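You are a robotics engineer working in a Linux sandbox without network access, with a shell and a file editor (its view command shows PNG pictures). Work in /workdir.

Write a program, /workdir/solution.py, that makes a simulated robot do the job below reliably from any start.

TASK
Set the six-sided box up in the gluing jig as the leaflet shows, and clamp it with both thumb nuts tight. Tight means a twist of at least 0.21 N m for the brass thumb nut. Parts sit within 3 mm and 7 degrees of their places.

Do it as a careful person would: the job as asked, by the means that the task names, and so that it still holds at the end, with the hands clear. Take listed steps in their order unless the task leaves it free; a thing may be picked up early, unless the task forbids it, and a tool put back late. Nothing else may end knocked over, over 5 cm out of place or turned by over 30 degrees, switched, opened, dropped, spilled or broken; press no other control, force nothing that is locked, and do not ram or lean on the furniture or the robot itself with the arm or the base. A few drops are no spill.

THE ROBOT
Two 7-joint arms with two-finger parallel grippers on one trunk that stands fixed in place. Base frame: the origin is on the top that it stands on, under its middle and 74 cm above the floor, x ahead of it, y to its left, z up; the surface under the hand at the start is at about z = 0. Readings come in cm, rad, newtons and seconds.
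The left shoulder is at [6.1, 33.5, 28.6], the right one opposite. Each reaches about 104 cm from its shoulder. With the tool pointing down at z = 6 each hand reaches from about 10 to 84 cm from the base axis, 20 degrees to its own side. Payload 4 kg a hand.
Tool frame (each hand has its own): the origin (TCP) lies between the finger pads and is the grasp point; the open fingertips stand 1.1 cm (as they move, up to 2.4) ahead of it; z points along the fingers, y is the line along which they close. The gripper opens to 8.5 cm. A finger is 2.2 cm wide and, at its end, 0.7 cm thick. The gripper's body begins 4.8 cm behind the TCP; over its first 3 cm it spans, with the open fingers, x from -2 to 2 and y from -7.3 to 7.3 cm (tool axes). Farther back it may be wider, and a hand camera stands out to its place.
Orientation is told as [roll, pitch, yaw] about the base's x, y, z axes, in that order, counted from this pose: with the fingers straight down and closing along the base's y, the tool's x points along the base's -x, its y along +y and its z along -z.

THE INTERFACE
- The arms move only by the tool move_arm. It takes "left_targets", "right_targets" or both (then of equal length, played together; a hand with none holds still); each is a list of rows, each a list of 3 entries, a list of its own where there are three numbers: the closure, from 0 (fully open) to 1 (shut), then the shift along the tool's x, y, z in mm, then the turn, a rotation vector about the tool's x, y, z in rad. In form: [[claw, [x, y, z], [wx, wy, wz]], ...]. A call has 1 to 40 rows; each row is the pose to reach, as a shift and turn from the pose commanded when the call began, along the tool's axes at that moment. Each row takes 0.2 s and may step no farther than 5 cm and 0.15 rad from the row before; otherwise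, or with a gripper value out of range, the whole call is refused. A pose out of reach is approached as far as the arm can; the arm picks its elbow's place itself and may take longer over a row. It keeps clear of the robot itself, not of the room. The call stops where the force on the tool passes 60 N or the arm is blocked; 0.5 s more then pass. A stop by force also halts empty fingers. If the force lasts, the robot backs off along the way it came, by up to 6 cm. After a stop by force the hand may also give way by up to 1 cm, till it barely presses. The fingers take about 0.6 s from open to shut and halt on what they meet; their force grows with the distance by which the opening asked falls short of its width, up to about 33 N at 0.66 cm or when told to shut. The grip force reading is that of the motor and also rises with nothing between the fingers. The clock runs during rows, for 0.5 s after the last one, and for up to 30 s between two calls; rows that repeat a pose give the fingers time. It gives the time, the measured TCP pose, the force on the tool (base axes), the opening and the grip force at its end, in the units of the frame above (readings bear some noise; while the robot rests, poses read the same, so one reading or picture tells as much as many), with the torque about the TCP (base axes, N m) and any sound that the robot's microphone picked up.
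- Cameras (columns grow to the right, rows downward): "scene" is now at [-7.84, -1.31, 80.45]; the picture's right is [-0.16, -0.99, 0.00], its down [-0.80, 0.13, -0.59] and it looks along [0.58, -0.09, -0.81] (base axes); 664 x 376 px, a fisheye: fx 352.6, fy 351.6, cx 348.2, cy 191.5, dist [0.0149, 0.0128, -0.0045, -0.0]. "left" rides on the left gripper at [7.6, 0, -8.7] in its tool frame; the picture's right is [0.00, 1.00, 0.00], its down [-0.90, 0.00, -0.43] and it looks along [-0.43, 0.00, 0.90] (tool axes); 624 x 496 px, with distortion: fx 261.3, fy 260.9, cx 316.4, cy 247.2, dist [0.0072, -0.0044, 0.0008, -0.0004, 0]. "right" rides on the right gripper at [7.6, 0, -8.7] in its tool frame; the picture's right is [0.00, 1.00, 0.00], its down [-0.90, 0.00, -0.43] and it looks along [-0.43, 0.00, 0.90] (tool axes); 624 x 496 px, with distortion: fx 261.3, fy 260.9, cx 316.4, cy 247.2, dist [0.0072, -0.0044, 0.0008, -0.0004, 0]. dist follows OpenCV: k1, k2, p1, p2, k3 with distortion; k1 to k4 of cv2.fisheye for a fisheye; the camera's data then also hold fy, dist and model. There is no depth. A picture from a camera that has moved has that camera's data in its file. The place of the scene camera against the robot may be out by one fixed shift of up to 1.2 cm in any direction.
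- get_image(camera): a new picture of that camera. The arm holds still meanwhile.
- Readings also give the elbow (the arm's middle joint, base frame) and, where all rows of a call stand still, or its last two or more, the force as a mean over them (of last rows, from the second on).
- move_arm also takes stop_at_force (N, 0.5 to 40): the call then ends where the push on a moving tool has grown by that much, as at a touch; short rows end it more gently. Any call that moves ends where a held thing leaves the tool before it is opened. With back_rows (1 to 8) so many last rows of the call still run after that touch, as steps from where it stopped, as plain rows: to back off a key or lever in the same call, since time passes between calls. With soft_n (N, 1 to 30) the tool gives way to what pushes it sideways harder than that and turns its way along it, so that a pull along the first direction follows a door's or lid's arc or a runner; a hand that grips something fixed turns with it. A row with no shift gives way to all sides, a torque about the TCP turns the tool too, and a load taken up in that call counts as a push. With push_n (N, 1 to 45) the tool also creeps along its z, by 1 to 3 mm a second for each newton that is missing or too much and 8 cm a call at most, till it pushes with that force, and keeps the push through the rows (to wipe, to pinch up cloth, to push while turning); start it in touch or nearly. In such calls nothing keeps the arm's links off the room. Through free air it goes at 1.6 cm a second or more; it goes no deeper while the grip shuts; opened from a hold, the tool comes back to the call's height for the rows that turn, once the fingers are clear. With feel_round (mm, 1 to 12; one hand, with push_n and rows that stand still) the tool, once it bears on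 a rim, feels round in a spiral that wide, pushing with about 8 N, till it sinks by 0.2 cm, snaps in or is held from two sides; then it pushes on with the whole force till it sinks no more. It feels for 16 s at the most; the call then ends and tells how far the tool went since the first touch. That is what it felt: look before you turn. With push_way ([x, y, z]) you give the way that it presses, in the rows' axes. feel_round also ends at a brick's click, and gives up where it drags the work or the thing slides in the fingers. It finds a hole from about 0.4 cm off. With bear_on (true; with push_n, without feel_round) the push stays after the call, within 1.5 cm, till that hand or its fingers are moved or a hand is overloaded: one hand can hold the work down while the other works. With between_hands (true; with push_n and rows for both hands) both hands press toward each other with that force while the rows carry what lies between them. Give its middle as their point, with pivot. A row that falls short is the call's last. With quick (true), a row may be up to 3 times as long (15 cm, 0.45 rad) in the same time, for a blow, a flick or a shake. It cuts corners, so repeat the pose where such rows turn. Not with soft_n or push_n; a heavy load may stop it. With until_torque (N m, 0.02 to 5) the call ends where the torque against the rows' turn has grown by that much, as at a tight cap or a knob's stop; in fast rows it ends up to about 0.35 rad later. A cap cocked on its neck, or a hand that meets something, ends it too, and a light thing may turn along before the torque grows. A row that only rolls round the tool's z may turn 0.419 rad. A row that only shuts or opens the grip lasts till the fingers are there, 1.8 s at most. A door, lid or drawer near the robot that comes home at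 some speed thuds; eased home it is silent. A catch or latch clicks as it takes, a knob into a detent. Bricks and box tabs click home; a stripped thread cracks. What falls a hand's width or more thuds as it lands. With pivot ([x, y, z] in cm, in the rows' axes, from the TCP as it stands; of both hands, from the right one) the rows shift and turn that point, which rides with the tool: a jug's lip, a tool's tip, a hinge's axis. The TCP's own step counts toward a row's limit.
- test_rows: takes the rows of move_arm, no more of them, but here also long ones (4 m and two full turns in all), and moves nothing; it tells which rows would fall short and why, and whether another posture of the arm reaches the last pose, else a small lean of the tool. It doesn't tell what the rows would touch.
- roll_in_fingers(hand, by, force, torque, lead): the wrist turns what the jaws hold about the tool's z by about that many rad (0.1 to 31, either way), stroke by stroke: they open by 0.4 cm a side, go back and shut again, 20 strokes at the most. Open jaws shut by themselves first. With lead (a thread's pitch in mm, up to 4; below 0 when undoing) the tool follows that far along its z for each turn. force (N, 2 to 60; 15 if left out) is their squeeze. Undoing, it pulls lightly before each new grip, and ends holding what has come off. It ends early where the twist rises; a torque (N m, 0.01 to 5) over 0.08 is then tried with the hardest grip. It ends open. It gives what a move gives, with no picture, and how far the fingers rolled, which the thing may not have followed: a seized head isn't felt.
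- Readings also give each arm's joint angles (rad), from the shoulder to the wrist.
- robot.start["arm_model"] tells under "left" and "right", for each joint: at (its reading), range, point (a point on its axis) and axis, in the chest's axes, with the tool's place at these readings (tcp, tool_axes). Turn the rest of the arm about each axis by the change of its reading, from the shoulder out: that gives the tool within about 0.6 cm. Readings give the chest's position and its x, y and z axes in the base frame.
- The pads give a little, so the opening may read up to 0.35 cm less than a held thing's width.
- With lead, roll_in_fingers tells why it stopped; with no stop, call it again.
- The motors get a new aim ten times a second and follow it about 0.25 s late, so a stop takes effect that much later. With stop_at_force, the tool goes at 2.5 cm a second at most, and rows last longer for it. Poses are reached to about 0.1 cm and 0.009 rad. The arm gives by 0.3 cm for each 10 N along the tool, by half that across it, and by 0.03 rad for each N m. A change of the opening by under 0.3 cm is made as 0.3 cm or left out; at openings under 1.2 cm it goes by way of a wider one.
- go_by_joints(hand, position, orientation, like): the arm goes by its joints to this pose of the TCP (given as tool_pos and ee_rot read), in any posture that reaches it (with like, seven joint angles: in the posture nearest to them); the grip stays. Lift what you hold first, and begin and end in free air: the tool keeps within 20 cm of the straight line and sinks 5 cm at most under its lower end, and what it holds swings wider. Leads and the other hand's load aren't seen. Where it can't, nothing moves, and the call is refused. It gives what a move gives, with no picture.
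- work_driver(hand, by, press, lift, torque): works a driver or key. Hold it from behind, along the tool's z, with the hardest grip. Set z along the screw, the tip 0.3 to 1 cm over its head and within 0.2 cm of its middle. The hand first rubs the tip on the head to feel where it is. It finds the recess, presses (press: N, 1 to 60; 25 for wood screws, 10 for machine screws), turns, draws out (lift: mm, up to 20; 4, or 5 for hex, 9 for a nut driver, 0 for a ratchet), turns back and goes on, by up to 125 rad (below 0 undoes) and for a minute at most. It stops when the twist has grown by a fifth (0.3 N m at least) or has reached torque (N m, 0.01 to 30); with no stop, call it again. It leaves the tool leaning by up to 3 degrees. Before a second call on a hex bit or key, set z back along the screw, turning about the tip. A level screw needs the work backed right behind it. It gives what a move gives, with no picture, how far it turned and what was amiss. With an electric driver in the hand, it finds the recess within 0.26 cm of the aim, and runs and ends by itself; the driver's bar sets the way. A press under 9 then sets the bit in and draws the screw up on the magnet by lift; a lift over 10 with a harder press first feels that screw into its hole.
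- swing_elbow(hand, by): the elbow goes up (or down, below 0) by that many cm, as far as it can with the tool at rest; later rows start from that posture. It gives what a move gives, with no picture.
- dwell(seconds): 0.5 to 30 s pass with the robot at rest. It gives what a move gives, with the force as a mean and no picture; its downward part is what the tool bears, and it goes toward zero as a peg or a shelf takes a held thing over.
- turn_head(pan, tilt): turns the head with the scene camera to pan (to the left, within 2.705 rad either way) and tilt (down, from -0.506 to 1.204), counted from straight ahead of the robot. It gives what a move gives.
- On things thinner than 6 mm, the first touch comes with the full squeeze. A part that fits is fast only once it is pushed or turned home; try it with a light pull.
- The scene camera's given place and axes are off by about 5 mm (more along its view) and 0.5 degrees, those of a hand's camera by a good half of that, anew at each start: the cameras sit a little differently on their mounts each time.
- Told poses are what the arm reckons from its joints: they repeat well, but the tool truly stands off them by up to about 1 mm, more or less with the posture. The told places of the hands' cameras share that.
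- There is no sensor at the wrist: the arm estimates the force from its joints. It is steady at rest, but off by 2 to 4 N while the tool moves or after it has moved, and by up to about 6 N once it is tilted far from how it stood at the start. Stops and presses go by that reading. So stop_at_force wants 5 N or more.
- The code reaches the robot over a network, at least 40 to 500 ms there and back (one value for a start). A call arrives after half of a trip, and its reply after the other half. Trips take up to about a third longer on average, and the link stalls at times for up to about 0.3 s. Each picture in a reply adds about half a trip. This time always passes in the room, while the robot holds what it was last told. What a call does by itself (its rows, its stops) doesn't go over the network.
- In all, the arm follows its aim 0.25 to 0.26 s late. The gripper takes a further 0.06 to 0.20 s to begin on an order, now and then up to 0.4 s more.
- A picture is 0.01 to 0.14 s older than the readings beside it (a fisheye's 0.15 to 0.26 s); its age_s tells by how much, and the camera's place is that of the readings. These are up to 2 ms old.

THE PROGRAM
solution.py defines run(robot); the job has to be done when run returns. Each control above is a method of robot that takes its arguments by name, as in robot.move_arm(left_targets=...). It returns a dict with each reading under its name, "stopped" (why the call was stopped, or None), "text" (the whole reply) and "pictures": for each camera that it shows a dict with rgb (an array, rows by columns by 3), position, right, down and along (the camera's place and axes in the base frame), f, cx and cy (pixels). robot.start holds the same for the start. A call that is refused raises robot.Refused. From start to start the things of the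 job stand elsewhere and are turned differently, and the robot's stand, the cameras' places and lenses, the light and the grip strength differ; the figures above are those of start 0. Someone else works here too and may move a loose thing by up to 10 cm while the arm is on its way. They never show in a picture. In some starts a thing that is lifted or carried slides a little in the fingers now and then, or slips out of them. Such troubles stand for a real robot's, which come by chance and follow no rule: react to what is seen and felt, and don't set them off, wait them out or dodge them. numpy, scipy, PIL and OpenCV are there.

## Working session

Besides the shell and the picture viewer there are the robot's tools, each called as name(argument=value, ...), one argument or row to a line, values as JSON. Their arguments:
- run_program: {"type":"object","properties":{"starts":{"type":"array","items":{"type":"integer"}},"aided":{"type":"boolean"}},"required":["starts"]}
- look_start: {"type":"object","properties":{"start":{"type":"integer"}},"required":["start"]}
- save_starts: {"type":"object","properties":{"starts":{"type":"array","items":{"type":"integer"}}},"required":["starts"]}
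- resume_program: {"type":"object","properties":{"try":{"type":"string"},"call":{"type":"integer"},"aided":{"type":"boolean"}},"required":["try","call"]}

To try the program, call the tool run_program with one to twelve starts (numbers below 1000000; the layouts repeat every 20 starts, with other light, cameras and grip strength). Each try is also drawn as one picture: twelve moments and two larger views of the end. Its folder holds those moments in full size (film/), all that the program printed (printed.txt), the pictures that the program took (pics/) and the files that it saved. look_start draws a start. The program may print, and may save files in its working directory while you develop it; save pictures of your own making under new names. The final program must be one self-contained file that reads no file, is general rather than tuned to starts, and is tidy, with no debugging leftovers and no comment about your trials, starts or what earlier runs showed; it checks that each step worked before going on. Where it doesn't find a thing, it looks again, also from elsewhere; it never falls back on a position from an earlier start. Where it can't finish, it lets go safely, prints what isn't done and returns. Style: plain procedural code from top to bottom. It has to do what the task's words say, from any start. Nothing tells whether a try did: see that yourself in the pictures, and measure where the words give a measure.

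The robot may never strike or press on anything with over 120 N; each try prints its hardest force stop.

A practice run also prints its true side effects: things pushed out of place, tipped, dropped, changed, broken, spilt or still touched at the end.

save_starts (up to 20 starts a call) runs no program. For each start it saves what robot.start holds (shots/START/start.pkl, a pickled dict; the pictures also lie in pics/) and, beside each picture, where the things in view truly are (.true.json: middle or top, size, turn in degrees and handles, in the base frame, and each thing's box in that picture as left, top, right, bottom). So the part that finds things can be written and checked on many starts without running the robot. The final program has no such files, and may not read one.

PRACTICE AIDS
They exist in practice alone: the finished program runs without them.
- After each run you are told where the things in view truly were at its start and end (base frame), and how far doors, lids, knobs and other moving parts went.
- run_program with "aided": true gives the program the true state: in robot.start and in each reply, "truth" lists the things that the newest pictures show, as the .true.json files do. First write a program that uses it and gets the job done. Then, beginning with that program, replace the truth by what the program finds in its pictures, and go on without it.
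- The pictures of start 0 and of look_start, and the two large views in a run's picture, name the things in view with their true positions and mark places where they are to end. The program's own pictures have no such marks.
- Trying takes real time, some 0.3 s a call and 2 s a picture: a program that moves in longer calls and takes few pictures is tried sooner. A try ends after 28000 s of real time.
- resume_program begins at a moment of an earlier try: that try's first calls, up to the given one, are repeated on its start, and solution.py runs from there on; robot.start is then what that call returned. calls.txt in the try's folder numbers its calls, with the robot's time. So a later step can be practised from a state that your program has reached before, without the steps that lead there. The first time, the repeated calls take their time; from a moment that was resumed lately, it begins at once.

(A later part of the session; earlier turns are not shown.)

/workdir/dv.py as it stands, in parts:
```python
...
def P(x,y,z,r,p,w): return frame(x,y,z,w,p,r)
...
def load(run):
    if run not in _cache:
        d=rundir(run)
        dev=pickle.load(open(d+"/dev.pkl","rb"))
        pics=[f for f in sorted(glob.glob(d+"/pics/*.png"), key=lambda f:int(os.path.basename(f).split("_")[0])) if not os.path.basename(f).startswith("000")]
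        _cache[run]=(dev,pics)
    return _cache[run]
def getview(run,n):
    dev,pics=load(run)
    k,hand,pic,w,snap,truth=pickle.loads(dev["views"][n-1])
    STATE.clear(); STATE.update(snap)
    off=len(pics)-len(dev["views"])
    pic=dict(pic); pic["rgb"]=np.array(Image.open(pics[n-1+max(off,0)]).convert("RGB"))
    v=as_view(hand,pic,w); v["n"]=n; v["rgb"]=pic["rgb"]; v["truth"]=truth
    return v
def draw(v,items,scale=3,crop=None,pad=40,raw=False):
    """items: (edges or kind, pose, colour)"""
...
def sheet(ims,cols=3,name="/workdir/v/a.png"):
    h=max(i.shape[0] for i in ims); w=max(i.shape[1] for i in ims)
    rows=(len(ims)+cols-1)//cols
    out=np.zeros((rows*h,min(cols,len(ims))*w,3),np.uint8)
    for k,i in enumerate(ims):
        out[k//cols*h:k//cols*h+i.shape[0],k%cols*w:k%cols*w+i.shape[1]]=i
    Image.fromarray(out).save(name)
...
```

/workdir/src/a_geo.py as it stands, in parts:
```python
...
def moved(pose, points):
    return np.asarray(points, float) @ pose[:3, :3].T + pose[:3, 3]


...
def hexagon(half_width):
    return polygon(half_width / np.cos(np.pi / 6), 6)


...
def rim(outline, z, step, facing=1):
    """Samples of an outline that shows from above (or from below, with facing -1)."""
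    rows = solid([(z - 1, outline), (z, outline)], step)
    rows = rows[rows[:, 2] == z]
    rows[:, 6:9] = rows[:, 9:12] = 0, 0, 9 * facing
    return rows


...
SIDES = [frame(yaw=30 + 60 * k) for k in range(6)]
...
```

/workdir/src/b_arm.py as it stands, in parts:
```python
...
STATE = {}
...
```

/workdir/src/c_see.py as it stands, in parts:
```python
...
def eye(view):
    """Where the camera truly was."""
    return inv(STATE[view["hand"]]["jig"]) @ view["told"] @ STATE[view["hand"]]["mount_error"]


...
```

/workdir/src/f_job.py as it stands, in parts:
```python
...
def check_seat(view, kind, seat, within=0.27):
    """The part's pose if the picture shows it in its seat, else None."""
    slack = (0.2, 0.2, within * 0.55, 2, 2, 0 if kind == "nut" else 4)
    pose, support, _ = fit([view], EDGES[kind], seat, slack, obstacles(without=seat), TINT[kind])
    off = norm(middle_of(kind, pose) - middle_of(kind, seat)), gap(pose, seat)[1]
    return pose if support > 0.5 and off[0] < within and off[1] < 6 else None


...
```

```bash
cd /workdir && ls runs/ && cat runs/014_start4/printed.txt | cut -c1-210 | head -120
```

```text
002_start0
003_start0
004_start0
005_start0
006_start0
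007_start0
008_start0
009_start0
010_start0
011_start0
012_start0
013_start1
013_start2
013_start4
013_start8
014_start1
014_start11
014_start13
014_start15
014_start16
014_start17
014_start18
014_start2
014_start4
014_start5
014_start7
014_start9
[5 22s] find_jig pic 1 support 0.95 at (31.73 9.01 -0.44 | 0.2 -0.0 -0.4)
[19 55s] calibrate left True pic 2 support 0.91 at (0.26 0.03 0.02 | 0.1 -0.0 0.5) jig (31.99 9.03 0.02 | 0.1 -0.0 0.0) mount (-0.15 -0.20 -0.43 | -0.0 0.2 -0.4)
[36 99s] calibrate right True pic 8 support 0.87 at (0.33 -0.04 0.01 | -0.0 0.0 0.5) jig (32.06 8.97 0.01 | -0.0 0.0 0.1) mount (-0.05 0.13 -0.59 | -0.1 0.2 -0.1)
[38 102s] find_leaflet pic 13 support 1.00 at (15.26 -1.86 0.00 | -0.0 1.0 -2.2)
[38 102s] MARK do_step wall
[41 113s] spot pic 14 wall 0.99(-5.98 19.47 0.59 | 0.1 -0.0 89.5) 0.99(-2.37 19.48 0.59 | 0.0 0.0 89.8) 0.97(12.01 19.49 0.59 | -0.1 -0.0 90.2) 0.96(4.82 19.46 0.60 | 0.1 -0.0 89.8) 0.87(8.42 19.46 0.60 | -0.1 
[41 113s] spot pic 14 board 0.98(-4.10 33.46 5.89 | 90.1 0.0 90.1)
[41 113s] spot pic 14 pad 0.78(17.45 33.71 0.01 | 0.2 -0.1 35.1)
[43 121s] MARK set_part wall 0
[47 128s] look_again wall pic 15 support 0.93 at (4.78 19.48 0.59 | 0.3 0.0 90.1) -> (4.78 19.48 0.59 | 0.3 0.0 89.9) moved 0.05 0.2
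[53 138s] pick left wall True width 0.28 part (4.82 19.46 0.60 | 0.1 -0.0 89.8) grip (0.00 0.00 5.34 | 0.0 0.0 0.0)
[55 141s] TRUE held small wall board off in part axes [ 0.   -0.02 -0.02] tilt 0 yaw -60.0 believed (36.77 11.79 8.17 | 0.1 -0.2 119.7)
[55 141s] measure_grip right True pic 17 support 0.52 change in part frame (-0.10 0.00 0.09 | 0.0 2.3 0.0)
[56 141s] TRUE held small wall board off in part axes [ 0.02 -0.02 -0.11] tilt 0 yaw -60.0 believed (36.82 11.70 8.26 | 0.1 2.1 119.7)
[56 141s] measure_grip left True pic 18 support 0.89 change in part frame (0.03 -0.01 0.00 | 0.0 -0.1 0.0)
[56 141s] jig_in pic 18 support 0.89 at (0.01 -0.01 0.00 | 0.0 0.0 -0.0)
[59 150s] move_arm left (4.54 2.44 6.58 | 179.8 2.2 -59.8) [-2.9, 3.0, 0.8] 0.28 stopped in row 15 (left hand): the force on the tool changed by as muc 
[59 150s] lower_into True off (-0.01 0.01 0.18 | 0.2 -0.1 0.2) force [-2.9, 3.0, 0.8]
[60 150s] TRUE held small wall board off in part axes [-0.09  0.01 -0.05] tilt 2 yaw -60.0 believed (36.46 11.59 1.40 | 0.1 -0.1 120.2)
[60 150s] seen_home True pic 19 short 0.18
[60 150s] insert True
[64 155s] check_seat wall True pic 20 support 0.95 at (4.43 2.59 1.07 | 0.1 0.1 120.0) off (0.03 0.02 -0.13 | 0.1 0.1 -0.0)
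[64 155s] MARK set_part wall 1
[70 169s] look_again wall pic 21 support 0.96 at (-5.99 19.48 0.58 | 0.1 0.1 90.2) -> (-5.99 19.48 0.58 | 0.1 0.1 90.2) moved 0.02 0.7
[76 179s] pick left wall True width 0.28 part (-5.98 19.47 0.59 | 0.1 -0.0 89.5) grip (-1.96 0.00 5.24 | 0.0 -20.0 0.0)
[78 184s] TRUE held small wall board off in part axes [ 0.   -0.01  0.01] tilt 0 yaw 0.0 believed (32.01 14.59 8.24 | 0.1 0.1 -180.0)
[78 184s] measure_grip right True pic 23 support 0.93 change in part frame (0.00 0.00 -0.00 | 0.0 0.0 0.0)
[79 184s] TRUE held small wall board off in part axes [ 0.   -0.01  0.01] tilt 0 yaw 0.0 believed (32.01 14.59 8.24 | 0.1 0.1 -180.0)
[79 184s] measure_grip left True pic 24 support 0.91 change in part frame (0.03 -0.01 0.01 | -0.0 0.1 0.0)
[79 184s] jig_in pic 24 support 0.89 at (0.02 -0.02 0.00 | 0.0 0.0 -0.0)
[82 191s] move_arm left (2.01 5.11 7.83 | 179.9 20.0 -0.1) [-1.2, 1.3, -0.4] 0.28 stopped in row 9 (left hand): the force on the tool changed by as much 
[89 202s] feel_for_seat True off (0.13 0.03 1.12 | -0.0 -0.2 -0.0) force [-0.6, 4.0, 1.7]
[90 205s] lower_into True off (0.14 0.05 0.01 | 0.1 -0.3 -0.1) force [-2.6, 2.2, 6.3]
[91 205s] TRUE held small wall board off in part axes [-0.12  0.02  0.02] tilt 0 yaw 0.0 believed (31.87 14.12 1.23 | 0.0 -0.3 180.0)
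[91 205s] seen_home True pic 25 short -0.00
[91 205s] insert True
[95 211s] check_seat wall True pic 26 support 0.92 at (-0.06 5.12 1.15 | 0.0 0.2 180.0) off (0.06 0.03 -0.05 | 0.0 0.2 -0.0)
[95 211s] MARK set_part wall 2
[101 221s] look_again wall pic 27 support 0.85 at (11.98 19.46 0.58 | 0.3 0.1 90.2) -> (11.98 19.46 0.58 | 0.3 0.1 90.2) moved 0.05 0.4
[107 231s] pick left wall True width 0.28 part (12.01 19.49 0.59 | -0.1 -0.0 90.2) grip (0.00 0.00 5.34 | 0.0 0.0 180.0)
[109 235s] TRUE held small wall board off in part axes [-0.01  0.01  0.03] tilt 0 yaw -120.0 believed (27.12 11.81 8.22 | 0.0 0.0 60.0)
[109 235s] measure_grip right True pic 29 support 0.90 change in part frame (0.00 0.00 0.00 | 0.0 0.0 0.0)
[110 235s] TRUE held small wall board off in part axes [-0.01  0.01 -0.07] tilt 0 yaw -120.0 believed (27.12 11.81 8.22 | 0.0 0.0 60.0)
[110 235s] measure_grip left True pic 30 support 0.98 change in part frame (-0.06 0.01 0.00 | -0.0 0.0 -0.0)
[110 235s] jig_in pic 30 support 0.96 at (0.00 0.01 0.00 | 0.0 0.0 0.0)
[113 242s] move_arm left (-4.47 2.61 7.92 | 179.9 -0.2 60.0) [-1.8, 2.3, -0.6] 0.28 stopped in row 9 (left hand): the force on the tool changed by as much 
[120 253s] feel_for_seat True off (-0.04 0.06 1.18 | -0.1 0.0 -0.0) force [-2.5, 1.5, -0.5]
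[121 256s] move_arm left (-4.50 2.62 6.55 | 179.9 0.1 60.0) [-3.6, 1.5, 1.8] 0.28 stopped in row 12 (left hand): the force on the tool changed by as muc 
[121 256s] lower_into True off (-0.03 0.04 0.01 | -0.1 0.1 -0.0) force [-3.6, 1.5, 1.8]
[122 256s] TRUE held small wall board off in part axes [-0.   -0.03  0.03] tilt 0 yaw -120.0 believed (27.48 11.61 1.22 | -0.1 0.0 60.0)
[122 256s] seen_home True pic 31 short 0.01
[122 256s] insert True
[126 261s] check_seat wall True pic 32 support 1.00 at (-4.45 2.67 1.18 | 0.0 -0.6 60.0) off (0.09 0.04 -0.02 | 0.0 -0.6 0.0)
[126 261s] MARK set_part wall 3
[132 272s] look_again wall pic 33 support 0.93 at (8.40 19.46 0.57 | 0.2 -0.0 90.0) -> (8.41 19.46 0.57 | 0.1 0.0 89.9) moved 0.03 0.6
[138 282s] pick left wall True width 0.28 part (8.42 19.46 0.60 | -0.1 -0.0 90.4) grip (0.00 0.00 5.34 | 0.0 0.0 180.0)
[141 291s] TRUE held small wall board off in part axes [ 0.05  0.06 -0.05] tilt 0 yaw 120.0 believed (27.12 6.22 8.20 | 0.1 0.2 -60.0)
[141 291s] measure_grip right True pic 35 support 0.43 change in part frame (0.00 0.00 0.00 | 0.0 0.0 0.0)
[142 291s] TRUE held small wall board off in part axes [ 0.05  0.06 -0.05] tilt 0 yaw 120.0 believed (27.12 6.22 8.20 | 0.1 0.2 -60.0)
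[142 291s] measure_grip left True pic 36 support 0.89 change in part frame (-0.04 0.01 0.00 | 0.0 0.1 0.0)
[142 291s] jig_in pic 36 support 0.88 at (-0.02 -0.00 0.00 | 0.0 0.0 0.1)
[145 300s] move_arm left (-4.47 -2.72 6.52 | -179.9 0.1 -60.0) [-2.6, 0.9, 2.1] 0.28 stopped in row 15 (left hand): the force on the tool changed by as muc 
[145 300s] lower_into True off (0.04 -0.05 -0.00 | 0.1 0.2 -0.0) force [-2.6, 0.9, 2.1]
[146 300s] TRUE held small wall board off in part axes [-0.01  0.01  0.04] tilt 0 yaw 120.0 believed (27.49 6.39 1.21 | 0.1 0.3 -59.9)
[146 300s] seen_home True pic 37 short -0.00
[146 300s] insert True
[150 305s] check_seat wall True pic 38 support 0.74 at (-4.44 -2.64 1.20 | -0.0 -0.7 -60.3) off (0.07 -0.01 -0.00 | -0.0 -0.7 -0.3)
[150 305s] MARK set_part wall 4
[154 315s] spot pic 39 wall 0.99(-2.36 19.47 0.59 | 0.1 -0.0 89.7) 0.66(0.97 19.43 0.61 | -0.1 0.0 90.9) 0.58(-1.05 19.43 0.60 | 0.0 0.0 91.0)
[154 315s] spot pic 39 board 0.98(-4.11 33.47 5.89 | 90.0 0.0 90.1)
[154 315s] spot pic 39 pad 0.75(17.30 33.71 -0.02 | -0.2 0.1 34.9)
[156 323s] MARK set_part wall 4
[159 332s] spot pic 40 wall 0.96(-2.38 19.46 0.59 | 0.1 -0.0 89.6) 0.73(1.04 19.46 0.59 | 0.0 -0.0 93.2) 0.59(-1.05 19.44 0.60 | -0.0 -0.1 88.8)
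[159 332s] spot pic 40 board 0.96(-4.12 33.46 5.89 | 90.1 0.0 90.1)
[159 332s] spot pic 40 pad 0.80(17.30 33.70 -0.02 | -0.2 0.1 34.9)
[161 340s] MARK set_part wall 4
Not done: wall
[161 340s] cpu 18
```

```bash
cd /workdir && cat > x.py <<'E'
from dv import *
ims=[]
for n in (14,39):
    v=getview("runs/014_start4",n)
    ims.append(draw(v,[("wall",P(x,19.47,0.6,0,0,90),G) for x in (-6,-2.4,1.2,4.8,8.4,12)],scale=3,raw=True))
sheet(ims,2)
E
python3 x.py; grep -h "spot pic 1[345] wall" runs/014_start*/printed.txt | cut -c1-400
```

```text
[43 121s] spot pic 14 wall 0.97(4.78 19.49 0.60 | 0.1 -0.0 89.8) 0.97(11.98 19.49 0.60 | -0.1 0.0 90.1) 0.96(-6.05 19.49 0.60 | 0.0 0.0 89.8) 0.96(-2.43 19.49 0.59 | 0.0 0.0 89.7) 0.94(8.41 19.45 0.60 | -0.2 0.1 90.8)
[45 125s] spot pic 15 wall 0.98(1.16 19.46 0.60 | -0.0 -0.0 88.8) 0.89(11.98 19.49 0.60 | -0.0 0.0 89.3) 0.88(8.38 19.44 0.60 | -0.0 0.0 89.4) 0.84(4.75 19.43 0.60 | -0.0 -0.0 89.0)
[42 126s] spot pic 14 wall 0.96(4.81 19.53 0.60 | 0.1 0.0 89.9) 0.96(-2.41 19.54 0.59 | 0.0 0.0 89.9) 0.95(12.02 19.54 0.59 | -0.0 0.0 90.1) 0.77(-6.02 19.54 0.60 | 0.0 0.0 89.9) 0.62(8.43 19.38 0.60 | -0.2 0.1 91.5)
[44 130s] spot pic 15 wall 0.98(4.76 19.47 0.60 | 0.0 -0.0 89.4) 0.93(8.38 19.49 0.60 | -0.0 0.0 89.8) 0.88(12.00 19.51 0.60 | -0.0 0.0 89.6)
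[42 112s] spot pic 14 wall 0.99(-2.49 19.50 0.59 | 0.1 0.0 89.8) 0.99(-6.11 19.50 0.59 | 0.1 -0.1 89.7) 0.97(4.71 19.50 0.60 | 0.0 0.1 89.8) 0.96(11.92 19.50 0.59 | -0.0 -0.1 90.2) 0.61(8.48 19.50 0.60 | 0.1 -0.0 90.1)
[44 115s] spot pic 15 wall 0.93(1.02 19.43 0.60 | -0.0 0.0 89.2) 0.93(4.67 19.47 0.59 | 0.0 -0.0 89.6) 0.93(8.26 19.45 0.60 | -0.0 0.0 89.8) 0.68(11.94 19.40 0.60 | -0.1 0.0 87.0)
[43 126s] spot pic 14 wall 0.95(-6.10 19.45 0.60 | 0.0 -0.0 89.6) 0.95(-2.49 19.44 0.60 | 0.0 -0.1 89.9) 0.95(11.89 19.46 0.60 | 0.0 0.1 90.1) 0.91(8.32 19.20 0.60 | -0.3 0.0 90.5) 0.89(4.72 19.41 0.60 | -0.1 -0.0 90.1)
[45 130s] spot pic 15 wall 0.93(1.09 19.33 0.60 | -0.0 0.0 87.6) 0.81(4.73 19.36 0.60 | -0.0 0.0 87.5) 0.81(8.33 19.28 0.60 | -0.1 0.0 88.2) 0.64(11.98 19.29 0.60 | -0.2 0.0 87.6)
[41 114s] spot pic 14 wall 0.99(-2.46 19.54 0.59 | 0.0 0.1 89.7) 0.99(-6.05 19.55 0.59 | 0.0 0.0 89.8) 0.96(8.37 19.47 0.60 | -0.4 0.1 89.8) 0.95(4.74 19.55 0.59 | 0.1 -0.0 89.7) 0.92(11.94 19.53 0.59 | -0.1 -0.1 90.3)
[43 117s] spot pic 15 wall 0.93(4.69 19.53 0.60 | -0.0 0.0 89.3) 0.91(1.12 19.56 0.60 | 0.0 0.0 88.6) 0.86(11.91 19.60 0.60 | -0.0 0.0 89.6) 0.85(8.31 19.57 0.60 | 0.0 -0.0 89.6)
[41 112s] spot pic 14 wall 1.00(-2.36 19.46 0.59 | 0.1 -0.0 89.6) 0.97(4.86 19.45 0.59 | 0.1 -0.0 89.9) 0.93(8.51 19.41 0.60 | -0.3 0.0 90.8) 0.89(12.06 19.45 0.59 | -0.1 -0.1 90.2) 0.77(-5.83 19.45 0.60 | -0.0 0.0 85.3)
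[43 115s] spot pic 15 wall 0.91(4.83 19.37 0.60 | -0.0 -0.0 89.4) 0.87(12.05 19.44 0.60 | 0.0 -0.0 89.9) 0.66(8.54 19.36 0.60 | 0.0 0.0 87.0)
[41 113s] spot pic 14 wall 0.99(-6.10 19.49 0.59 | 0.0 -0.0 89.8) 0.96(11.92 19.47 0.59 | -0.1 -0.1 90.2) 0.95(4.70 19.47 0.59 | 0.1 0.0 89.8) 0.80(8.32 19.19 0.60 | -0.2 0.0 90.8) 0.67(-2.37 19.47 0.60 | -0.0 0.1 86.1)
[43 117s] spot pic 15 wall 0.98(4.65 19.50 0.60 | -0.0 0.0 89.4) 0.98(1.05 19.49 0.60 | 0.0 0.0 88.9) 0.96(8.27 19.51 0.60 | -0.0 0.0 89.6) 0.84(11.88 19.50 0.60 | -0.1 0.0 89.9)
[41 113s] spot pic 14 wall 0.99(-5.98 19.47 0.59 | 0.1 -0.0 89.5) 0.99(-2.37 19.48 0.59 | 0.0 0.0 89.8) 0.97(12.01 19.49 0.59 | -0.1 -0.0 90.2) 0.96(4.82 19.46 0.60 | 0.1 -0.0 89.8) 0.87(8.42 19.46 0.60 | -0.1 -0.0 90.4) 0.60(-1.04 19.49 0.60 | -0.0 -0.1 89.4)
[42 129s] spot pic 14 wall 0.99(-6.14 19.54 0.59 | 0.1 0.0 89.8) 0.97(-2.52 19.55 0.60 | 0.0 0.0 89.8) 0.96(4.70 19.54 0.60 | 0.1 0.0 89.8) 0.96(11.92 19.56 0.59 | -0.0 -0.1 90.0) 0.83(8.32 19.22 0.60 | -0.2 0.0 91.1)
[44 133s] spot pic 15 wall 0.96(0.99 19.48 0.60 | -0.0 0.0 88.8) 0.89(11.86 19.53 0.60 | -0.0 -0.0 89.8) 0.88(4.62 19.49 0.60 | -0.0 -0.0 89.0) 0.86(8.25 19.52 0.60 | -0.1 0.0 89.4)
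[41 111s] spot pic 14 wall 0.99(-2.42 19.50 0.59 | 0.1 -0.0 89.8) 0.99(-6.03 19.51 0.60 | 0.0 -0.0 89.9) 0.97(12.01 19.50 0.59 | -0.1 -0.0 90.3) 0.96(4.81 19.49 0.59 | 0.2 0.0 89.7) 0.70(8.43 19.13 0.60 | -0.2 -0.0 91.4)
[43 114s] spot pic 15 wall 0.99(8.41 19.45 0.60 | 0.0 -0.0 89.9) 0.93(1.20 19.44 0.60 | 0.0 0.0 88.8) 0.90(4.79 19.43 0.60 | 0.0 -0.0 89.4) 0.88(12.00 19.48 0.60 | -0.0 0.0 89.6)
[42 116s] spot pic 14 wall 0.96(-5.97 19.50 0.59 | 0.0 0.0 90.0) 0.96(-2.37 19.48 0.59 | 0.0 -0.0 89.8) 0.90(12.01 19.49 0.60 | -0.0 -0.0 90.2) 0.90(4.83 19.48 0.60 | 0.1 -0.1 89.7) 0.83(8.43 19.47 0.60 | -0.2 0.0 90.6)
[44 120s] spot pic 15 wall 0.92(4.85 19.41 0.60 | 0.0 -0.0 88.9) 0.87(8.48 19.46 0.60 | -0.1 -0.0 89.6) 0.74(12.07 19.49 0.60 | -0.1 -0.0 89.9) 0.69(1.19 19.37 0.60 | -0.0 0.0 88.7)
```

View /workdir/v/a.png

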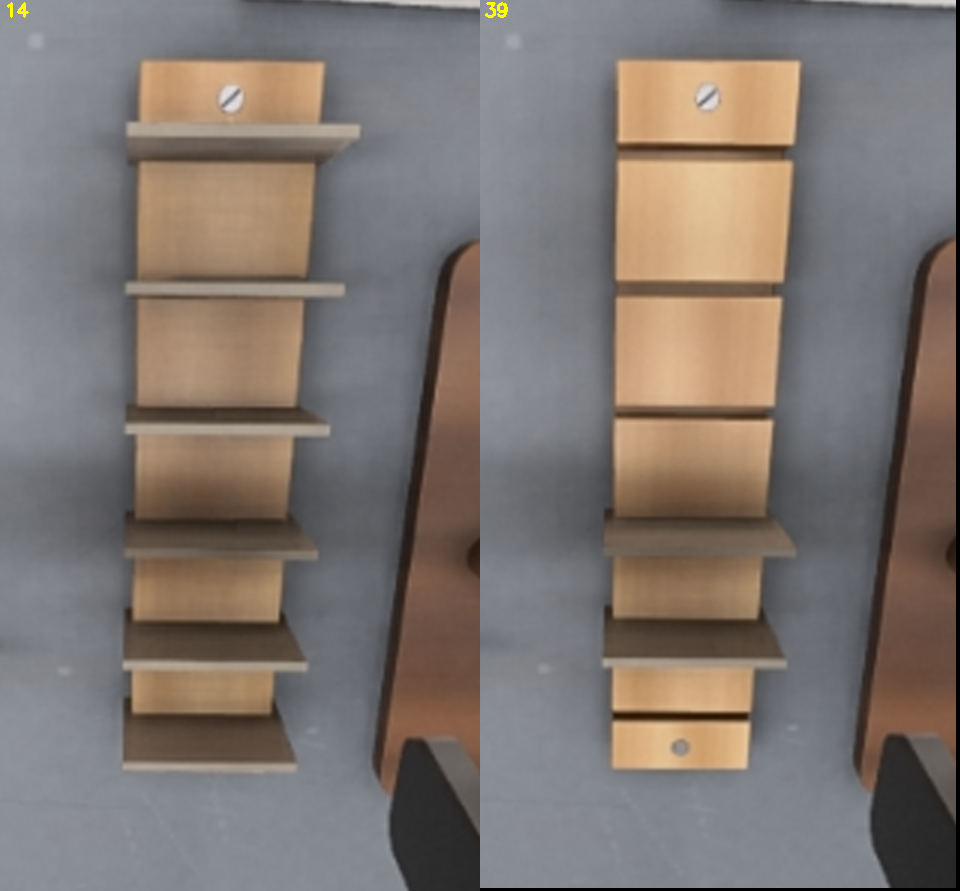

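```bash
cd /workdir && for s in runs/014_start*; do echo $s $(grep -c "check_seat.*True" $s/printed.txt) $(tail -2 $s/printed.txt | tr '\n' ' '); done; sed -n '/do_step block/,$p' runs/014_start2/printed.txt | grep -v "jig_in" | cut -c1-190 | head -90
```

```text
runs/014_start1 0 Not done: wall [107 237s] cpu 9
runs/014_start11 1 Not done: wall [148 337s] cpu 14
runs/014_start13 1 Not done: wall [133 264s] cpu 14
runs/014_start15 0 Not done: wall [93 221s] cpu 9
runs/014_start16 0 Not done: the jig was not found. [20 64s] cpu 1
runs/014_start17 1 Not done: wall [123 263s] cpu 14
runs/014_start18 1 Not done: wall [154 302s] cpu 17
runs/014_start2 1 Not done: wall [177 362s] cpu 15
runs/014_start4 4 Not done: wall [161 340s] cpu 18
runs/014_start5 0 Not done: wall [153 369s] cpu 9
runs/014_start7 1 Not done: wall [136 285s] cpu 14
runs/014_start9 3 Not done: wall [281 545s] cpu 17
```

```bash
cd /workdir && sed -n '/set_part wall 1/,$p' runs/014_start2/printed.txt | grep -v "jig_in" | cut -c1-190 | head -50; grep -h "TRUE held" runs/014_start9/printed.txt | cut -c1-100 | awk 'NR%3==0'; cat runs/014_start9/calls.txt | head -3; ls runs/014_start9
```

```text
[68 165s] MARK set_part wall 1
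[73 180s] look_again wall pic 22 support 0.94 at (-2.49 19.49 0.60 | 0.2 0.1 90.1) -> (-2.49 19.49 0.60 | 0.2 0.1 90.1) moved 0.12 4.0
[79 190s] pick left wall True width 0.29 part (-2.37 19.47 0.60 | -0.0 0.1 86.1) grip (-2.22 0.00 5.12 | 0.0 -30.0 0.0)
[82 197s] TRUE held small wall board off in part axes [0.06 0.   0.11] tilt 0 yaw 180.0 believed (36.94 4.60 8.14 | -0.0 0.2 -0.3)
[82 197s] measure_grip right True pic 24 support 0.91 change in part frame (0.00 0.00 0.00 | 0.0 0.0 0.0)
[83 197s] TRUE held small wall board off in part axes [0.06 0.   0.11] tilt 0 yaw 180.0 believed (36.94 4.60 8.14 | -0.0 0.2 -0.3)
[83 197s] measure_grip left True pic 25 support 0.81 change in part frame (0.02 -0.04 0.01 | -0.0 -0.0 -0.0)
[86 205s] move_arm left (-2.24 5.20 7.70 | -180.0 29.8 -179.9) [0.4, 1.5, -0.7] 0.29 stopped in row 9 (left hand): the force on the tool changed by as much 
[93 216s] feel_for_seat True off (0.23 0.03 1.20 | -0.0 0.2 0.1) force [-0.7, 0.9, -0.3]
[94 219s] lower_into True off (0.21 -0.00 0.14 | -0.0 -0.2 0.1) force [-1.9, 0.9, 4.6]
[95 219s] TRUE held small wall board off in part axes [-0.06  0.04  0.09] tilt 3 yaw 180.0 believed (37.16 4.16 1.26 | 0.0 -0.1 -0.2)
[95 219s] seen_home False pic 26 short 0.13
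[99 224s] TRUE held small wall board off in part axes [-0.1   0.   -0.01] tilt 3 yaw 180.0 believed (36.99 4.60 8.16 | 0.0 0.2 -0.2)
[99 224s] measure_grip right True pic 27 support 0.95 change in part frame (0.00 0.00 0.00 | 0.0 0.0 0.0)
[100 224s] TRUE held small wall board off in part axes [-0.1   0.   -0.01] tilt 3 yaw 180.0 believed (36.99 4.60 8.16 | 0.0 0.2 -0.2)
[100 224s] measure_grip left True pic 28 support 0.81 change in part frame (-0.00 0.00 -0.01 | -0.0 -0.0 0.0)
[103 232s] move_arm left (-2.18 5.19 7.57 | -180.0 29.9 -179.9) [1.7, 1.0, -1.6] 0.29 stopped in row 10 (left hand): the force on the tool changed by as muc 
[112 248s] feel_for_seat True off (0.24 0.03 1.05 | -0.1 0.3 0.0) force [0.8, -0.3, 1.9]
[113 250s] move_arm left (-1.91 5.21 7.31 | -179.9 29.8 -179.9) [2.2, -0.1, -0.9] 0.29 stopped in row 6 (left hand): the force on the tool changed by as much 
[124 273s] feel_for_seat True off (0.62 0.02 0.82 | -0.1 0.1 0.0) force [1.2, -0.5, -2.0]
[125 274s] move_arm left (-1.60 5.20 7.13 | -179.9 29.8 -179.9) [1.1, 0.0, -1.8] 0.29 stopped in row 5 (left hand): the force on the tool changed by as much 
[126 274s] TRUE held small wall board off in part axes [-0.3   0.03  0.02] tilt 12 yaw 180.0 believed (37.58 4.16 1.93 | -0.1 0.3 -0.2)
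[126 274s] seen_home False pic 29 short 0.81
[137 297s] feel_for_seat False off (0.59 0.03 0.82 | -0.0 0.1 -0.0) force [2.0, -0.4, -2.1]
[137 297s] lower_into False off (0.59 0.03 0.82 | -0.0 0.1 -0.0) force [2.0, -0.4, -2.1]
[141 302s] TRUE held small wall board off in part axes [-0.33 -0.03  0.02] tilt 13 yaw 180.0 believed (36.92 4.63 8.13 | 0.0 0.2 -0.2)
[141 302s] measure_grip right True pic 30 support 0.83 change in part frame (-0.87 0.00 -0.06 | 0.0 12.6 -0.0)
[142 302s] TRUE held small wall board off in part axes [ 0.02 -0.03  0.15] tilt 13 yaw 180.0 believed (36.05 4.63 8.07 | 0.0 12.8 -0.2)
[142 302s] measure_grip left True pic 31 support 0.92 change in part frame (0.08 -0.00 0.06 | 0.0 0.0 0.0)
[145 310s] move_arm left (-2.53 5.16 7.25 | 179.9 42.6 179.9) [2.4, 0.8, -0.7] 0.29 stopped in row 9 (left hand): the force on the tool changed by as much 
[153 324s] feel_for_seat True off (0.04 -0.05 1.10 | 0.1 -0.0 0.0) force [3.8, 1.4, -1.8]
[154 327s] lower_into True off (0.02 -0.01 -0.07 | 0.1 0.0 0.2) force [3.0, 1.5, 1.8]
[155 327s] TRUE held small wall board off in part axes [-0.   -0.03  0.19] tilt 0 yaw 180.0 believed (37.00 4.13 1.06 | 0.2 0.1 -0.1)
[155 327s] seen_home False pic 32 short -0.06
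[159 333s] TRUE held small wall board off in part axes [-0.08 -0.01  0.16] tilt 0 yaw 180.0 believed (36.98 4.61 8.09 | 0.1 0.1 -0.3)
[159 333s] measure_grip right True pic 33 support 0.89 change in part frame (0.00 0.00 0.00 | -0.0 0.0 -0.0)
[160 333s] TRUE held small wall board off in part axes [-0.08 -0.01  0.16] tilt 0 yaw 180.0 believed (36.98 4.61 8.09 | 0.1 0.1 -0.3)
[160 333s] measure_grip left True pic 34 support 1.00 change in part frame (0.06 0.01 0.05 | -0.0 -0.0 0.0)
[163 340s] move_arm left (-2.51 5.24 7.22 | 179.9 42.6 179.9) [1.4, 2.1, -1.2] 0.29 stopped in row 9 (left hand): the force on the tool changed by as much 
[172 357s] feel_for_seat True off (0.29 -0.03 1.08 | 0.1 0.1 -0.0) force [0.5, 1.6, -1.8]
[173 360s] move_arm left (-2.32 5.18 5.98 | 179.9 42.6 179.9) [0.0, 1.5, -1.1] 0.29 stopped in row 12 (left hand): the force on the tool changed by as muc 
[173 360s] lower_into True off (0.25 -0.01 0.14 | 0.1 -0.0 -0.0) force [0.0, 1.5, -1.1]
[174 360s] TRUE held small wall board off in part axes [-0.16 -0.06  0.08] tilt 3 yaw 180.0 believed (37.25 4.16 1.27 | 0.1 0.1 -0.3)
[174 360s] seen_home False pic 35 short 0.14
[175 362s] insert False
[176 362s] TRUE held small wall board off in part axes [-0.21 -0.07  0.04] tilt 3 yaw 180.0 believed (37.30 4.17 4.51 | 0.1 0.1 -0.3)
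[177 362s] TRUE held small wall board off in part axes [-0.11 -0.07  0.04] tilt 3 yaw 180.0 believed (37.30 4.17 4.51 | 0.1 0.1 -0.3)
Not done: wall
[177 362s] cpu 15
[86 201s] TRUE held small wall board off in part axes [-0.02 -0.02  0.  ] tilt 1 yaw -60.0 believed 
[117 258s] TRUE held small wall board off in part axes [-0.04 -0.06  0.03] tilt 0 yaw 0.0 believed (
[148 309s] TRUE held small wall board off in part axes [ 0.03  0.02 -0.03] tilt 0 yaw -120.0 believe
[176 358s] TRUE held small wall board off in part axes [ 0.05  0.04 -0.03] tilt 0 yaw 120.0 believed
[207 412s] TRUE held small wall board off in part axes [-0.25 -0.09 -0.2 ] tilt 1 yaw 120.0 believed
[235 462s] TRUE held small wall board off in part axes [-0.1  -0.01 -0.27] tilt 1 yaw 120.0 believed
[263 512s] TRUE held small wall board off in part axes [-0.15 -0.07 -0.17] tilt 1 yaw 120.0 believed
[281 545s] TRUE held small wall board off in part axes [-0.08  0.01 -0.25] tilt 0 yaw 120.0 believed
1 8.9 s go_by_joints
2 16.2 s go_by_joints
3 20.3 s move_arm
calls.txt
dev.pkl
film
film.png
pics
printed.txt
solution.py
```

```bash
cd /workdir && cat > x.py <<'E'
from dv import *
import re
dev,_=load("runs/014_start4")
k,hand,pic,w,snap,truth=pickle.loads(dev["views"][17])
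for t in truth[:30]: print(t)
E
python3 x.py | cut -c1-260
```

```text
{'name': 'small wall board', 'centre': [26.0, 28.5, 2.9], 'size': [5.7, 0.3, 4.5], 'yaw': -90.0, 'tilt': 0, 'foot_top_z': [0.6, 5.1]}
{'name': 'small wall board', 'centre': [29.6, 28.5, 2.9], 'size': [5.7, 0.3, 4.5], 'yaw': -90.0, 'tilt': 0, 'foot_top_z': [0.6, 5.1]}
{'name': 'small wall board', 'centre': [33.2, 28.5, 2.9], 'size': [5.7, 0.3, 4.5], 'yaw': -90.0, 'tilt': 0, 'foot_top_z': [0.6, 5.1]}
{'name': 'small wall board', 'centre': [36.8, 11.8, 10.4], 'size': [5.7, 0.3, 4.5], 'yaw': -60.0, 'tilt': 0, 'foot_top_z': [8.1, 12.6]}
{'name': 'small wall board', 'centre': [40.4, 28.5, 2.9], 'size': [5.7, 0.3, 4.5], 'yaw': -90.0, 'tilt': 0, 'foot_top_z': [0.6, 5.1]}
{'name': 'small wall board', 'centre': [44.0, 28.5, 2.9], 'size': [5.7, 0.3, 4.5], 'yaw': -90.0, 'tilt': 0, 'foot_top_z': [0.6, 5.1]}
{'name': 'red corner block', 'centre': [19.6, -27.8, 2.8], 'size': [2.8, 2.6, 5.5], 'yaw': -176.0, 'tilt': 0, 'foot_top_z': [0.0, 5.5]}
{'name': 'red corner block', 'centre': [29.6, -19.5, 2.8], 'size': [2.8, 2.6, 5.5], 'yaw': 156.0, 'tilt': 0, 'foot_top_z': [0.0, 5.5]}
{'name': 'red corner block', 'centre': [19.2, -9.0, 2.8], 'size': [2.8, 2.6, 5.5], 'yaw': 103.0, 'tilt': 0, 'foot_top_z': [0.0, 5.5]}
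{'name': 'red corner block', 'centre': [27.7, -8.2, 2.8], 'size': [2.8, 2.6, 5.5], 'yaw': 129.0, 'tilt': 0, 'foot_top_z': [0.0, 5.5]}
{'name': 'red corner block', 'centre': [34.4, -13.3, 2.8], 'size': [2.8, 2.6, 5.5], 'yaw': -9.0, 'tilt': 0, 'foot_top_z': [0.0, 5.5]}
{'name': 'red corner block', 'centre': [45.5, -26.6, 2.8], 'size': [2.8, 2.6, 5.5], 'yaw': -85.0, 'tilt': 0, 'foot_top_z': [0.0, 5.5]}
{'name': 'six-sided bottom board', 'centre': [28.0, 42.5, 5.9], 'size': [10.6, 12.2, 0.3], 'yaw': 180.0, 'tilt': 90, 'foot_top_z': [0.6, 11.2]}
{'name': 'pressing pad', 'centre': [49.3, 42.8, 1.5], 'size': [10.4, 12.0, 2.9], 'yaw': 5.0, 'tilt': 0, 'foot_top_z': [0.0, 2.9]}
{'name': 'green clamp bar', 'centre': [51.4, -19.7, 0.7], 'size': [23.0, 2.6, 1.3], 'yaw': -2.0, 'tilt': 0, 'foot_top_z': [0.0, 1.3]}
{'name': 'brass thumb nut', 'centre': [50.1, -36.8, 0.9], 'size': [3.0, 3.0, 1.7], 'yaw': -147.0, 'tilt': 0, 'foot_top_z': [0.0, 1.7]}
```

```bash
cd /workdir && cat > x.py <<'E'
from dv import *
import re
for d in sorted(glob.glob("runs/01[34]_start*")):
    out=[]; felt=0; num=None
    for l in open(d+"/printed.txt"):
        if "MARK set_part" in l: num=l.split()[-2:]; out.append("|%s%s"%(num[0][0],num[1]))
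        if num is None or num[0]!="wall": continue
        m=re.search(r"believed \((\S+) (\S+) (\S+) \| \S+ \S+ (\S+)\)",l)
        if m: yaw=float(m.group(4))
        if "feel_for_seat" in l: felt+=1
        m=re.search(r"lower_into (\w+) off \((\S+) (\S+) (\S+)",l)
        if m:
            sy=30+60*int(num[1])+90
            sgn=1 if abs((yaw-sy+180)%360-180)<90 else -1
            # seat frame: y points inward
            out.append("%s%s(%+.2f %+.2f)"%("F"*felt,"" if m.group(1)=="True" else "X",sgn*float(m.group(2)),-sgn*float(m.group(3)))); felt=0
        m=re.search(r"check_seat wall (\w+) .* at \((\S+) (\S+)",l)
        if m:
            p=np.array([float(m.group(2)),float(m.group(3)),0]); q=moved(inv(SIDES[int(num[1])]),p); out.append("seat[%+.2f r%.2f]"%(q[1],q[0]))
    print(d[5:]," ".join(out))
E
python3 x.py
```

```text
013_start1 |w0
013_start2 |w0 F(+0.00 +0.07) seat[-0.00 r5.18] |w1 (-0.04 -0.03) seat[+0.00 r5.15] |w2 F(-0.14 -0.03) seat[+0.07 r5.18] |w3 (-0.00 -0.00) seat[+0.12 r5.16] |w4 (-0.03 +0.01) seat[-0.01 r5.16] |w5 (-0.00 -0.02) seat[-0.08 r5.15] |b0 |b1 |b2 |b3 |b4
013_start4 |w0 X(-0.01 +0.46)
013_start8 |w0 (-0.03 +0.05) seat[-0.13 r5.10] |w1 (+0.03 +0.05) seat[+0.03 r5.17] |w2 (-0.01 -0.07) seat[+0.08 r5.20] |w3 (+0.04 -0.03) seat[+0.02 r5.14] |w4 (+0.02 +0.03) seat[+0.02 r5.10] |w5 (+0.01 +0.01) seat[-0.11 r5.15] |b0 |b1 |b2 |b3 |b4
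014_start1 |w0 (+0.01 +0.01) F(+0.03 +0.01) (-0.03 +0.01) F(+0.04 +0.04)
014_start11 |w0 (-0.02 +0.01) seat[+0.02 r5.25] |w1 F(+0.05 +0.01) F(+0.12 -0.00) F(+0.13 +0.02) F(+0.11 +0.01)
014_start13 |w0 (-0.02 +0.03) F(+0.01 -0.01) seat[+0.02 r5.17] |w1 (+0.00 +0.00) F(-0.02 -0.00) (-0.00 -0.03) (-0.02 -0.03)
014_start15 |w0 (-0.03 -0.02) (-0.04 -0.01) (+0.02 -0.02) (-0.08 +0.06)
014_start16 
014_start17 |w0 (+0.03 +0.03) (-0.00 +0.05) seat[+0.06 r5.22] |w1 (-0.03 -0.05) (-0.01 -0.01) (-0.00 +0.01) (+0.01 -0.02)
014_start18 |w0 (-0.06 +0.03) (-0.05 +0.03) F(+0.02 +0.04) seat[-0.03 r5.15] |w1 F(-0.13 +0.00) F(-0.07 -0.08) (-0.05 +0.02) (-0.03 +0.02)
014_start2 |w0 (-0.03 +0.02) seat[+0.03 r5.20] |w1 F(-0.21 -0.00) FFFX(-0.59 +0.03) F(-0.02 -0.01) F(-0.25 -0.01)
014_start4 |w0 (-0.01 -0.01) seat[+0.03 r5.13] |w1 F(+0.14 -0.05) seat[+0.06 r5.12] |w2 F(+0.03 +0.04) seat[-0.09 r5.19] |w3 (+0.04 +0.05) seat[+0.07 r5.17] |w4 |w4 |w4
014_start5 |w0 FFX(-0.25 +0.13) FFX(-0.09 +0.10) F(+0.25 -0.02) F(+0.23 -0.01)
014_start7 |w0 (-0.05 +0.03) seat[+0.06 r5.12] |w1 (-0.02 -0.04) F(-0.09 -0.02) F(-0.14 -0.01) F(-0.12 -0.02)
014_start9 |w0 FFX(-0.15 +0.13) F(+0.03 +0.05) seat[-0.12 r5.11] |w1 F(+0.12 -0.00) seat[+0.17 r5.15] |w2 F(+0.02 -0.03) seat[-0.04 r5.11] |w3 FFX(-0.20 +0.10) FFX(+0.20 -0.03) FFX(+0.22 -0.05) FX(+0.01 -0.05)
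```

```bash
cd /workdir && cat > x.py <<'E'
from dv import *
ims=[]
v=getview("runs/014_start5",20); st=dict(STATE)
for n in (3,6,9,12):
    v=getview("runs/014_start5",n); STATE.update(left=st["left"],right=st["right"])
    e=rim(hexagon(7.5),2,1)
    ims.append(draw(v,[(e,np.eye(4),G)],scale=4,raw=True,pad=0))
sheet(ims,2)
E
python3 x.py; grep -v jig_in runs/014_start5/printed.txt | sed -n '/MARK set_part/,$p' | cut -c1-170 | head -36
```

```text
[46 143s] MARK set_part wall 0
[50 152s] look_again wall pic 16 support 0.78 at (-6.13 19.50 0.60 | -0.0 -0.1 89.7) -> (-6.14 19.50 0.60 | 0.0 -0.1 89.6) moved 0.05 0.3
[56 164s] pick left wall True width 0.28 part (-6.14 19.54 0.59 | 0.1 0.0 89.8) grip (0.00 0.00 5.34 | 0.0 0.0 0.0)
[58 168s] TRUE held small wall board off in part axes [ 0.02  0.04 -0.32] tilt 1 yaw -60.0 believed (41.95 11.69 8.17 | 0.0 0.5 119.5)
[58 168s] measure_grip right True pic 18 support 0.87 change in part frame (0.01 0.00 -0.52 | 0.0 0.0 0.0)
[59 168s] TRUE held small wall board off in part axes [ 0.09 -0.01  0.2 ] tilt 1 yaw -60.0 believed (41.95 11.70 7.65 | 0.0 0.5 119.5)
[59 168s] measure_grip left True pic 19 support 0.61 change in part frame (0.11 -0.01 0.01 | 0.0 0.2 0.0)
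[62 178s] move_arm left (4.51 2.44 8.35 | -180.0 0.1 -60.2) [0.6, -0.3, 1.8] 0.28 stopped in row 10 (left hand): the force on the tool changed by as muc 
[72 201s] feel_for_seat True off (-0.23 -0.09 1.16 | -0.0 -0.2 0.1) force [-0.4, 0.4, 3.6]
[73 203s] move_arm left (4.74 2.27 8.22 | -180.0 0.3 -59.8) [-0.3, 0.0, 1.9] 0.28 stopped in row 6 (left hand): the force on the tool changed by as much 
[84 229s] feel_for_seat False off (-0.25 -0.13 1.17 | -0.3 0.0 -0.1) force [0.5, 1.0, -0.5]
[84 229s] lower_into False off (-0.25 -0.13 1.17 | -0.3 0.0 -0.1) force [0.5, 1.0, -0.5]
[88 235s] TRUE held small wall board off in part axes [-0.09  0.01  0.15] tilt 0 yaw -60.0 believed (41.97 11.78 8.21 | -0.2 -0.0 119.6)
[88 235s] measure_grip right True pic 20 support 0.81 change in part frame (0.00 0.00 0.00 | -0.0 0.0 -0.0)
[89 235s] TRUE held small wall board off in part axes [-0.09  0.01  0.15] tilt 0 yaw -60.0 believed (41.97 11.78 8.21 | -0.2 -0.0 119.6)
[89 235s] measure_grip left True pic 21 support 0.93 change in part frame (0.01 -0.01 -0.00 | 0.0 0.1 0.0)
[92 244s] move_arm left (4.58 2.41 8.37 | -179.7 0.4 -60.1) [1.2, 0.1, 1.9] 0.28 stopped in row 10 (left hand): the force on the tool changed by as muc 
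[98 255s] feel_for_seat True off (-0.09 -0.08 1.16 | -0.2 -0.1 0.1) force [-2.0, 0.8, 4.8]
[99 258s] move_arm left (4.67 2.38 8.24 | -179.8 0.4 -59.8) [-1.3, 0.6, 2.2] 0.28 stopped in row 5 (left hand): the force on the tool changed by as much 
[110 283s] feel_for_seat False off (-0.09 -0.10 1.14 | -0.0 -0.1 -0.1) force [0.5, 0.3, 1.1]
[110 283s] lower_into False off (-0.09 -0.10 1.14 | -0.0 -0.1 -0.1) force [0.5, 0.3, 1.1]
[114 289s] TRUE held small wall board off in part axes [-0.07 -0.01  0.23] tilt 0 yaw -60.0 believed (41.95 11.65 8.12 | 0.2 0.1 119.5)
[114 289s] measure_grip right True pic 22 support 0.89 change in part frame (-0.00 0.00 0.00 | -0.0 0.0 0.0)
[115 289s] TRUE held small wall board off in part axes [-0.07 -0.01  0.23] tilt 0 yaw -60.0 believed (41.95 11.65 8.12 | 0.2 0.1 119.5)
[115 289s] measure_grip left True pic 23 support 0.91 change in part frame (0.03 0.01 0.00 | -0.0 0.0 0.0)
[118 298s] move_arm left (4.57 2.39 8.34 | 179.8 0.3 -60.2) [0.4, -0.3, 2.6] 0.28 stopped in row 10 (left hand): the force on the tool changed by as muc 
[129 324s] feel_for_seat True off (0.26 0.06 1.06 | 0.1 0.1 -0.2) force [0.4, -1.8, -0.4]
[130 328s] lower_into True off (0.25 0.02 -0.09 | 0.1 -0.0 -0.2) force [1.6, -2.2, 3.0]
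[131 328s] TRUE held small wall board off in part axes [-0.12  0.06  0.2 ] tilt 1 yaw -60.0 believed (41.39 11.72 1.05 | 0.1 0.1 119.5)
[131 328s] seen_home False pic 24 short -0.09
[135 334s] TRUE held small wall board off in part axes [-0.14  0.06  0.18] tilt 1 yaw -60.0 believed (41.88 11.74 8.17 | 0.1 0.1 119.5)
[135 334s] measure_grip right True pic 25 support 0.81 change in part frame (0.00 -0.00 0.00 | -0.0 0.0 0.0)
[136 334s] TRUE held small wall board off in part axes [-0.14  0.06  0.18] tilt 1 yaw -60.0 believed (41.88 11.74 8.17 | 0.1 0.1 119.5)
[136 334s] measure_grip left True pic 26 support 0.93 change in part frame (-0.03 -0.00 0.01 | 0.0 0.2 -0.0)
[139 343s] move_arm left (4.56 2.46 8.31 | 179.9 0.3 -60.2) [-0.1, 0.1, 1.0] 0.28 stopped in row 9 (left hand): the force on the tool changed by as much 
[148 363s] feel_for_seat True off (0.25 0.03 1.02 | -0.0 0.0 -0.1) force [0.8, -1.4, 2.0]
```

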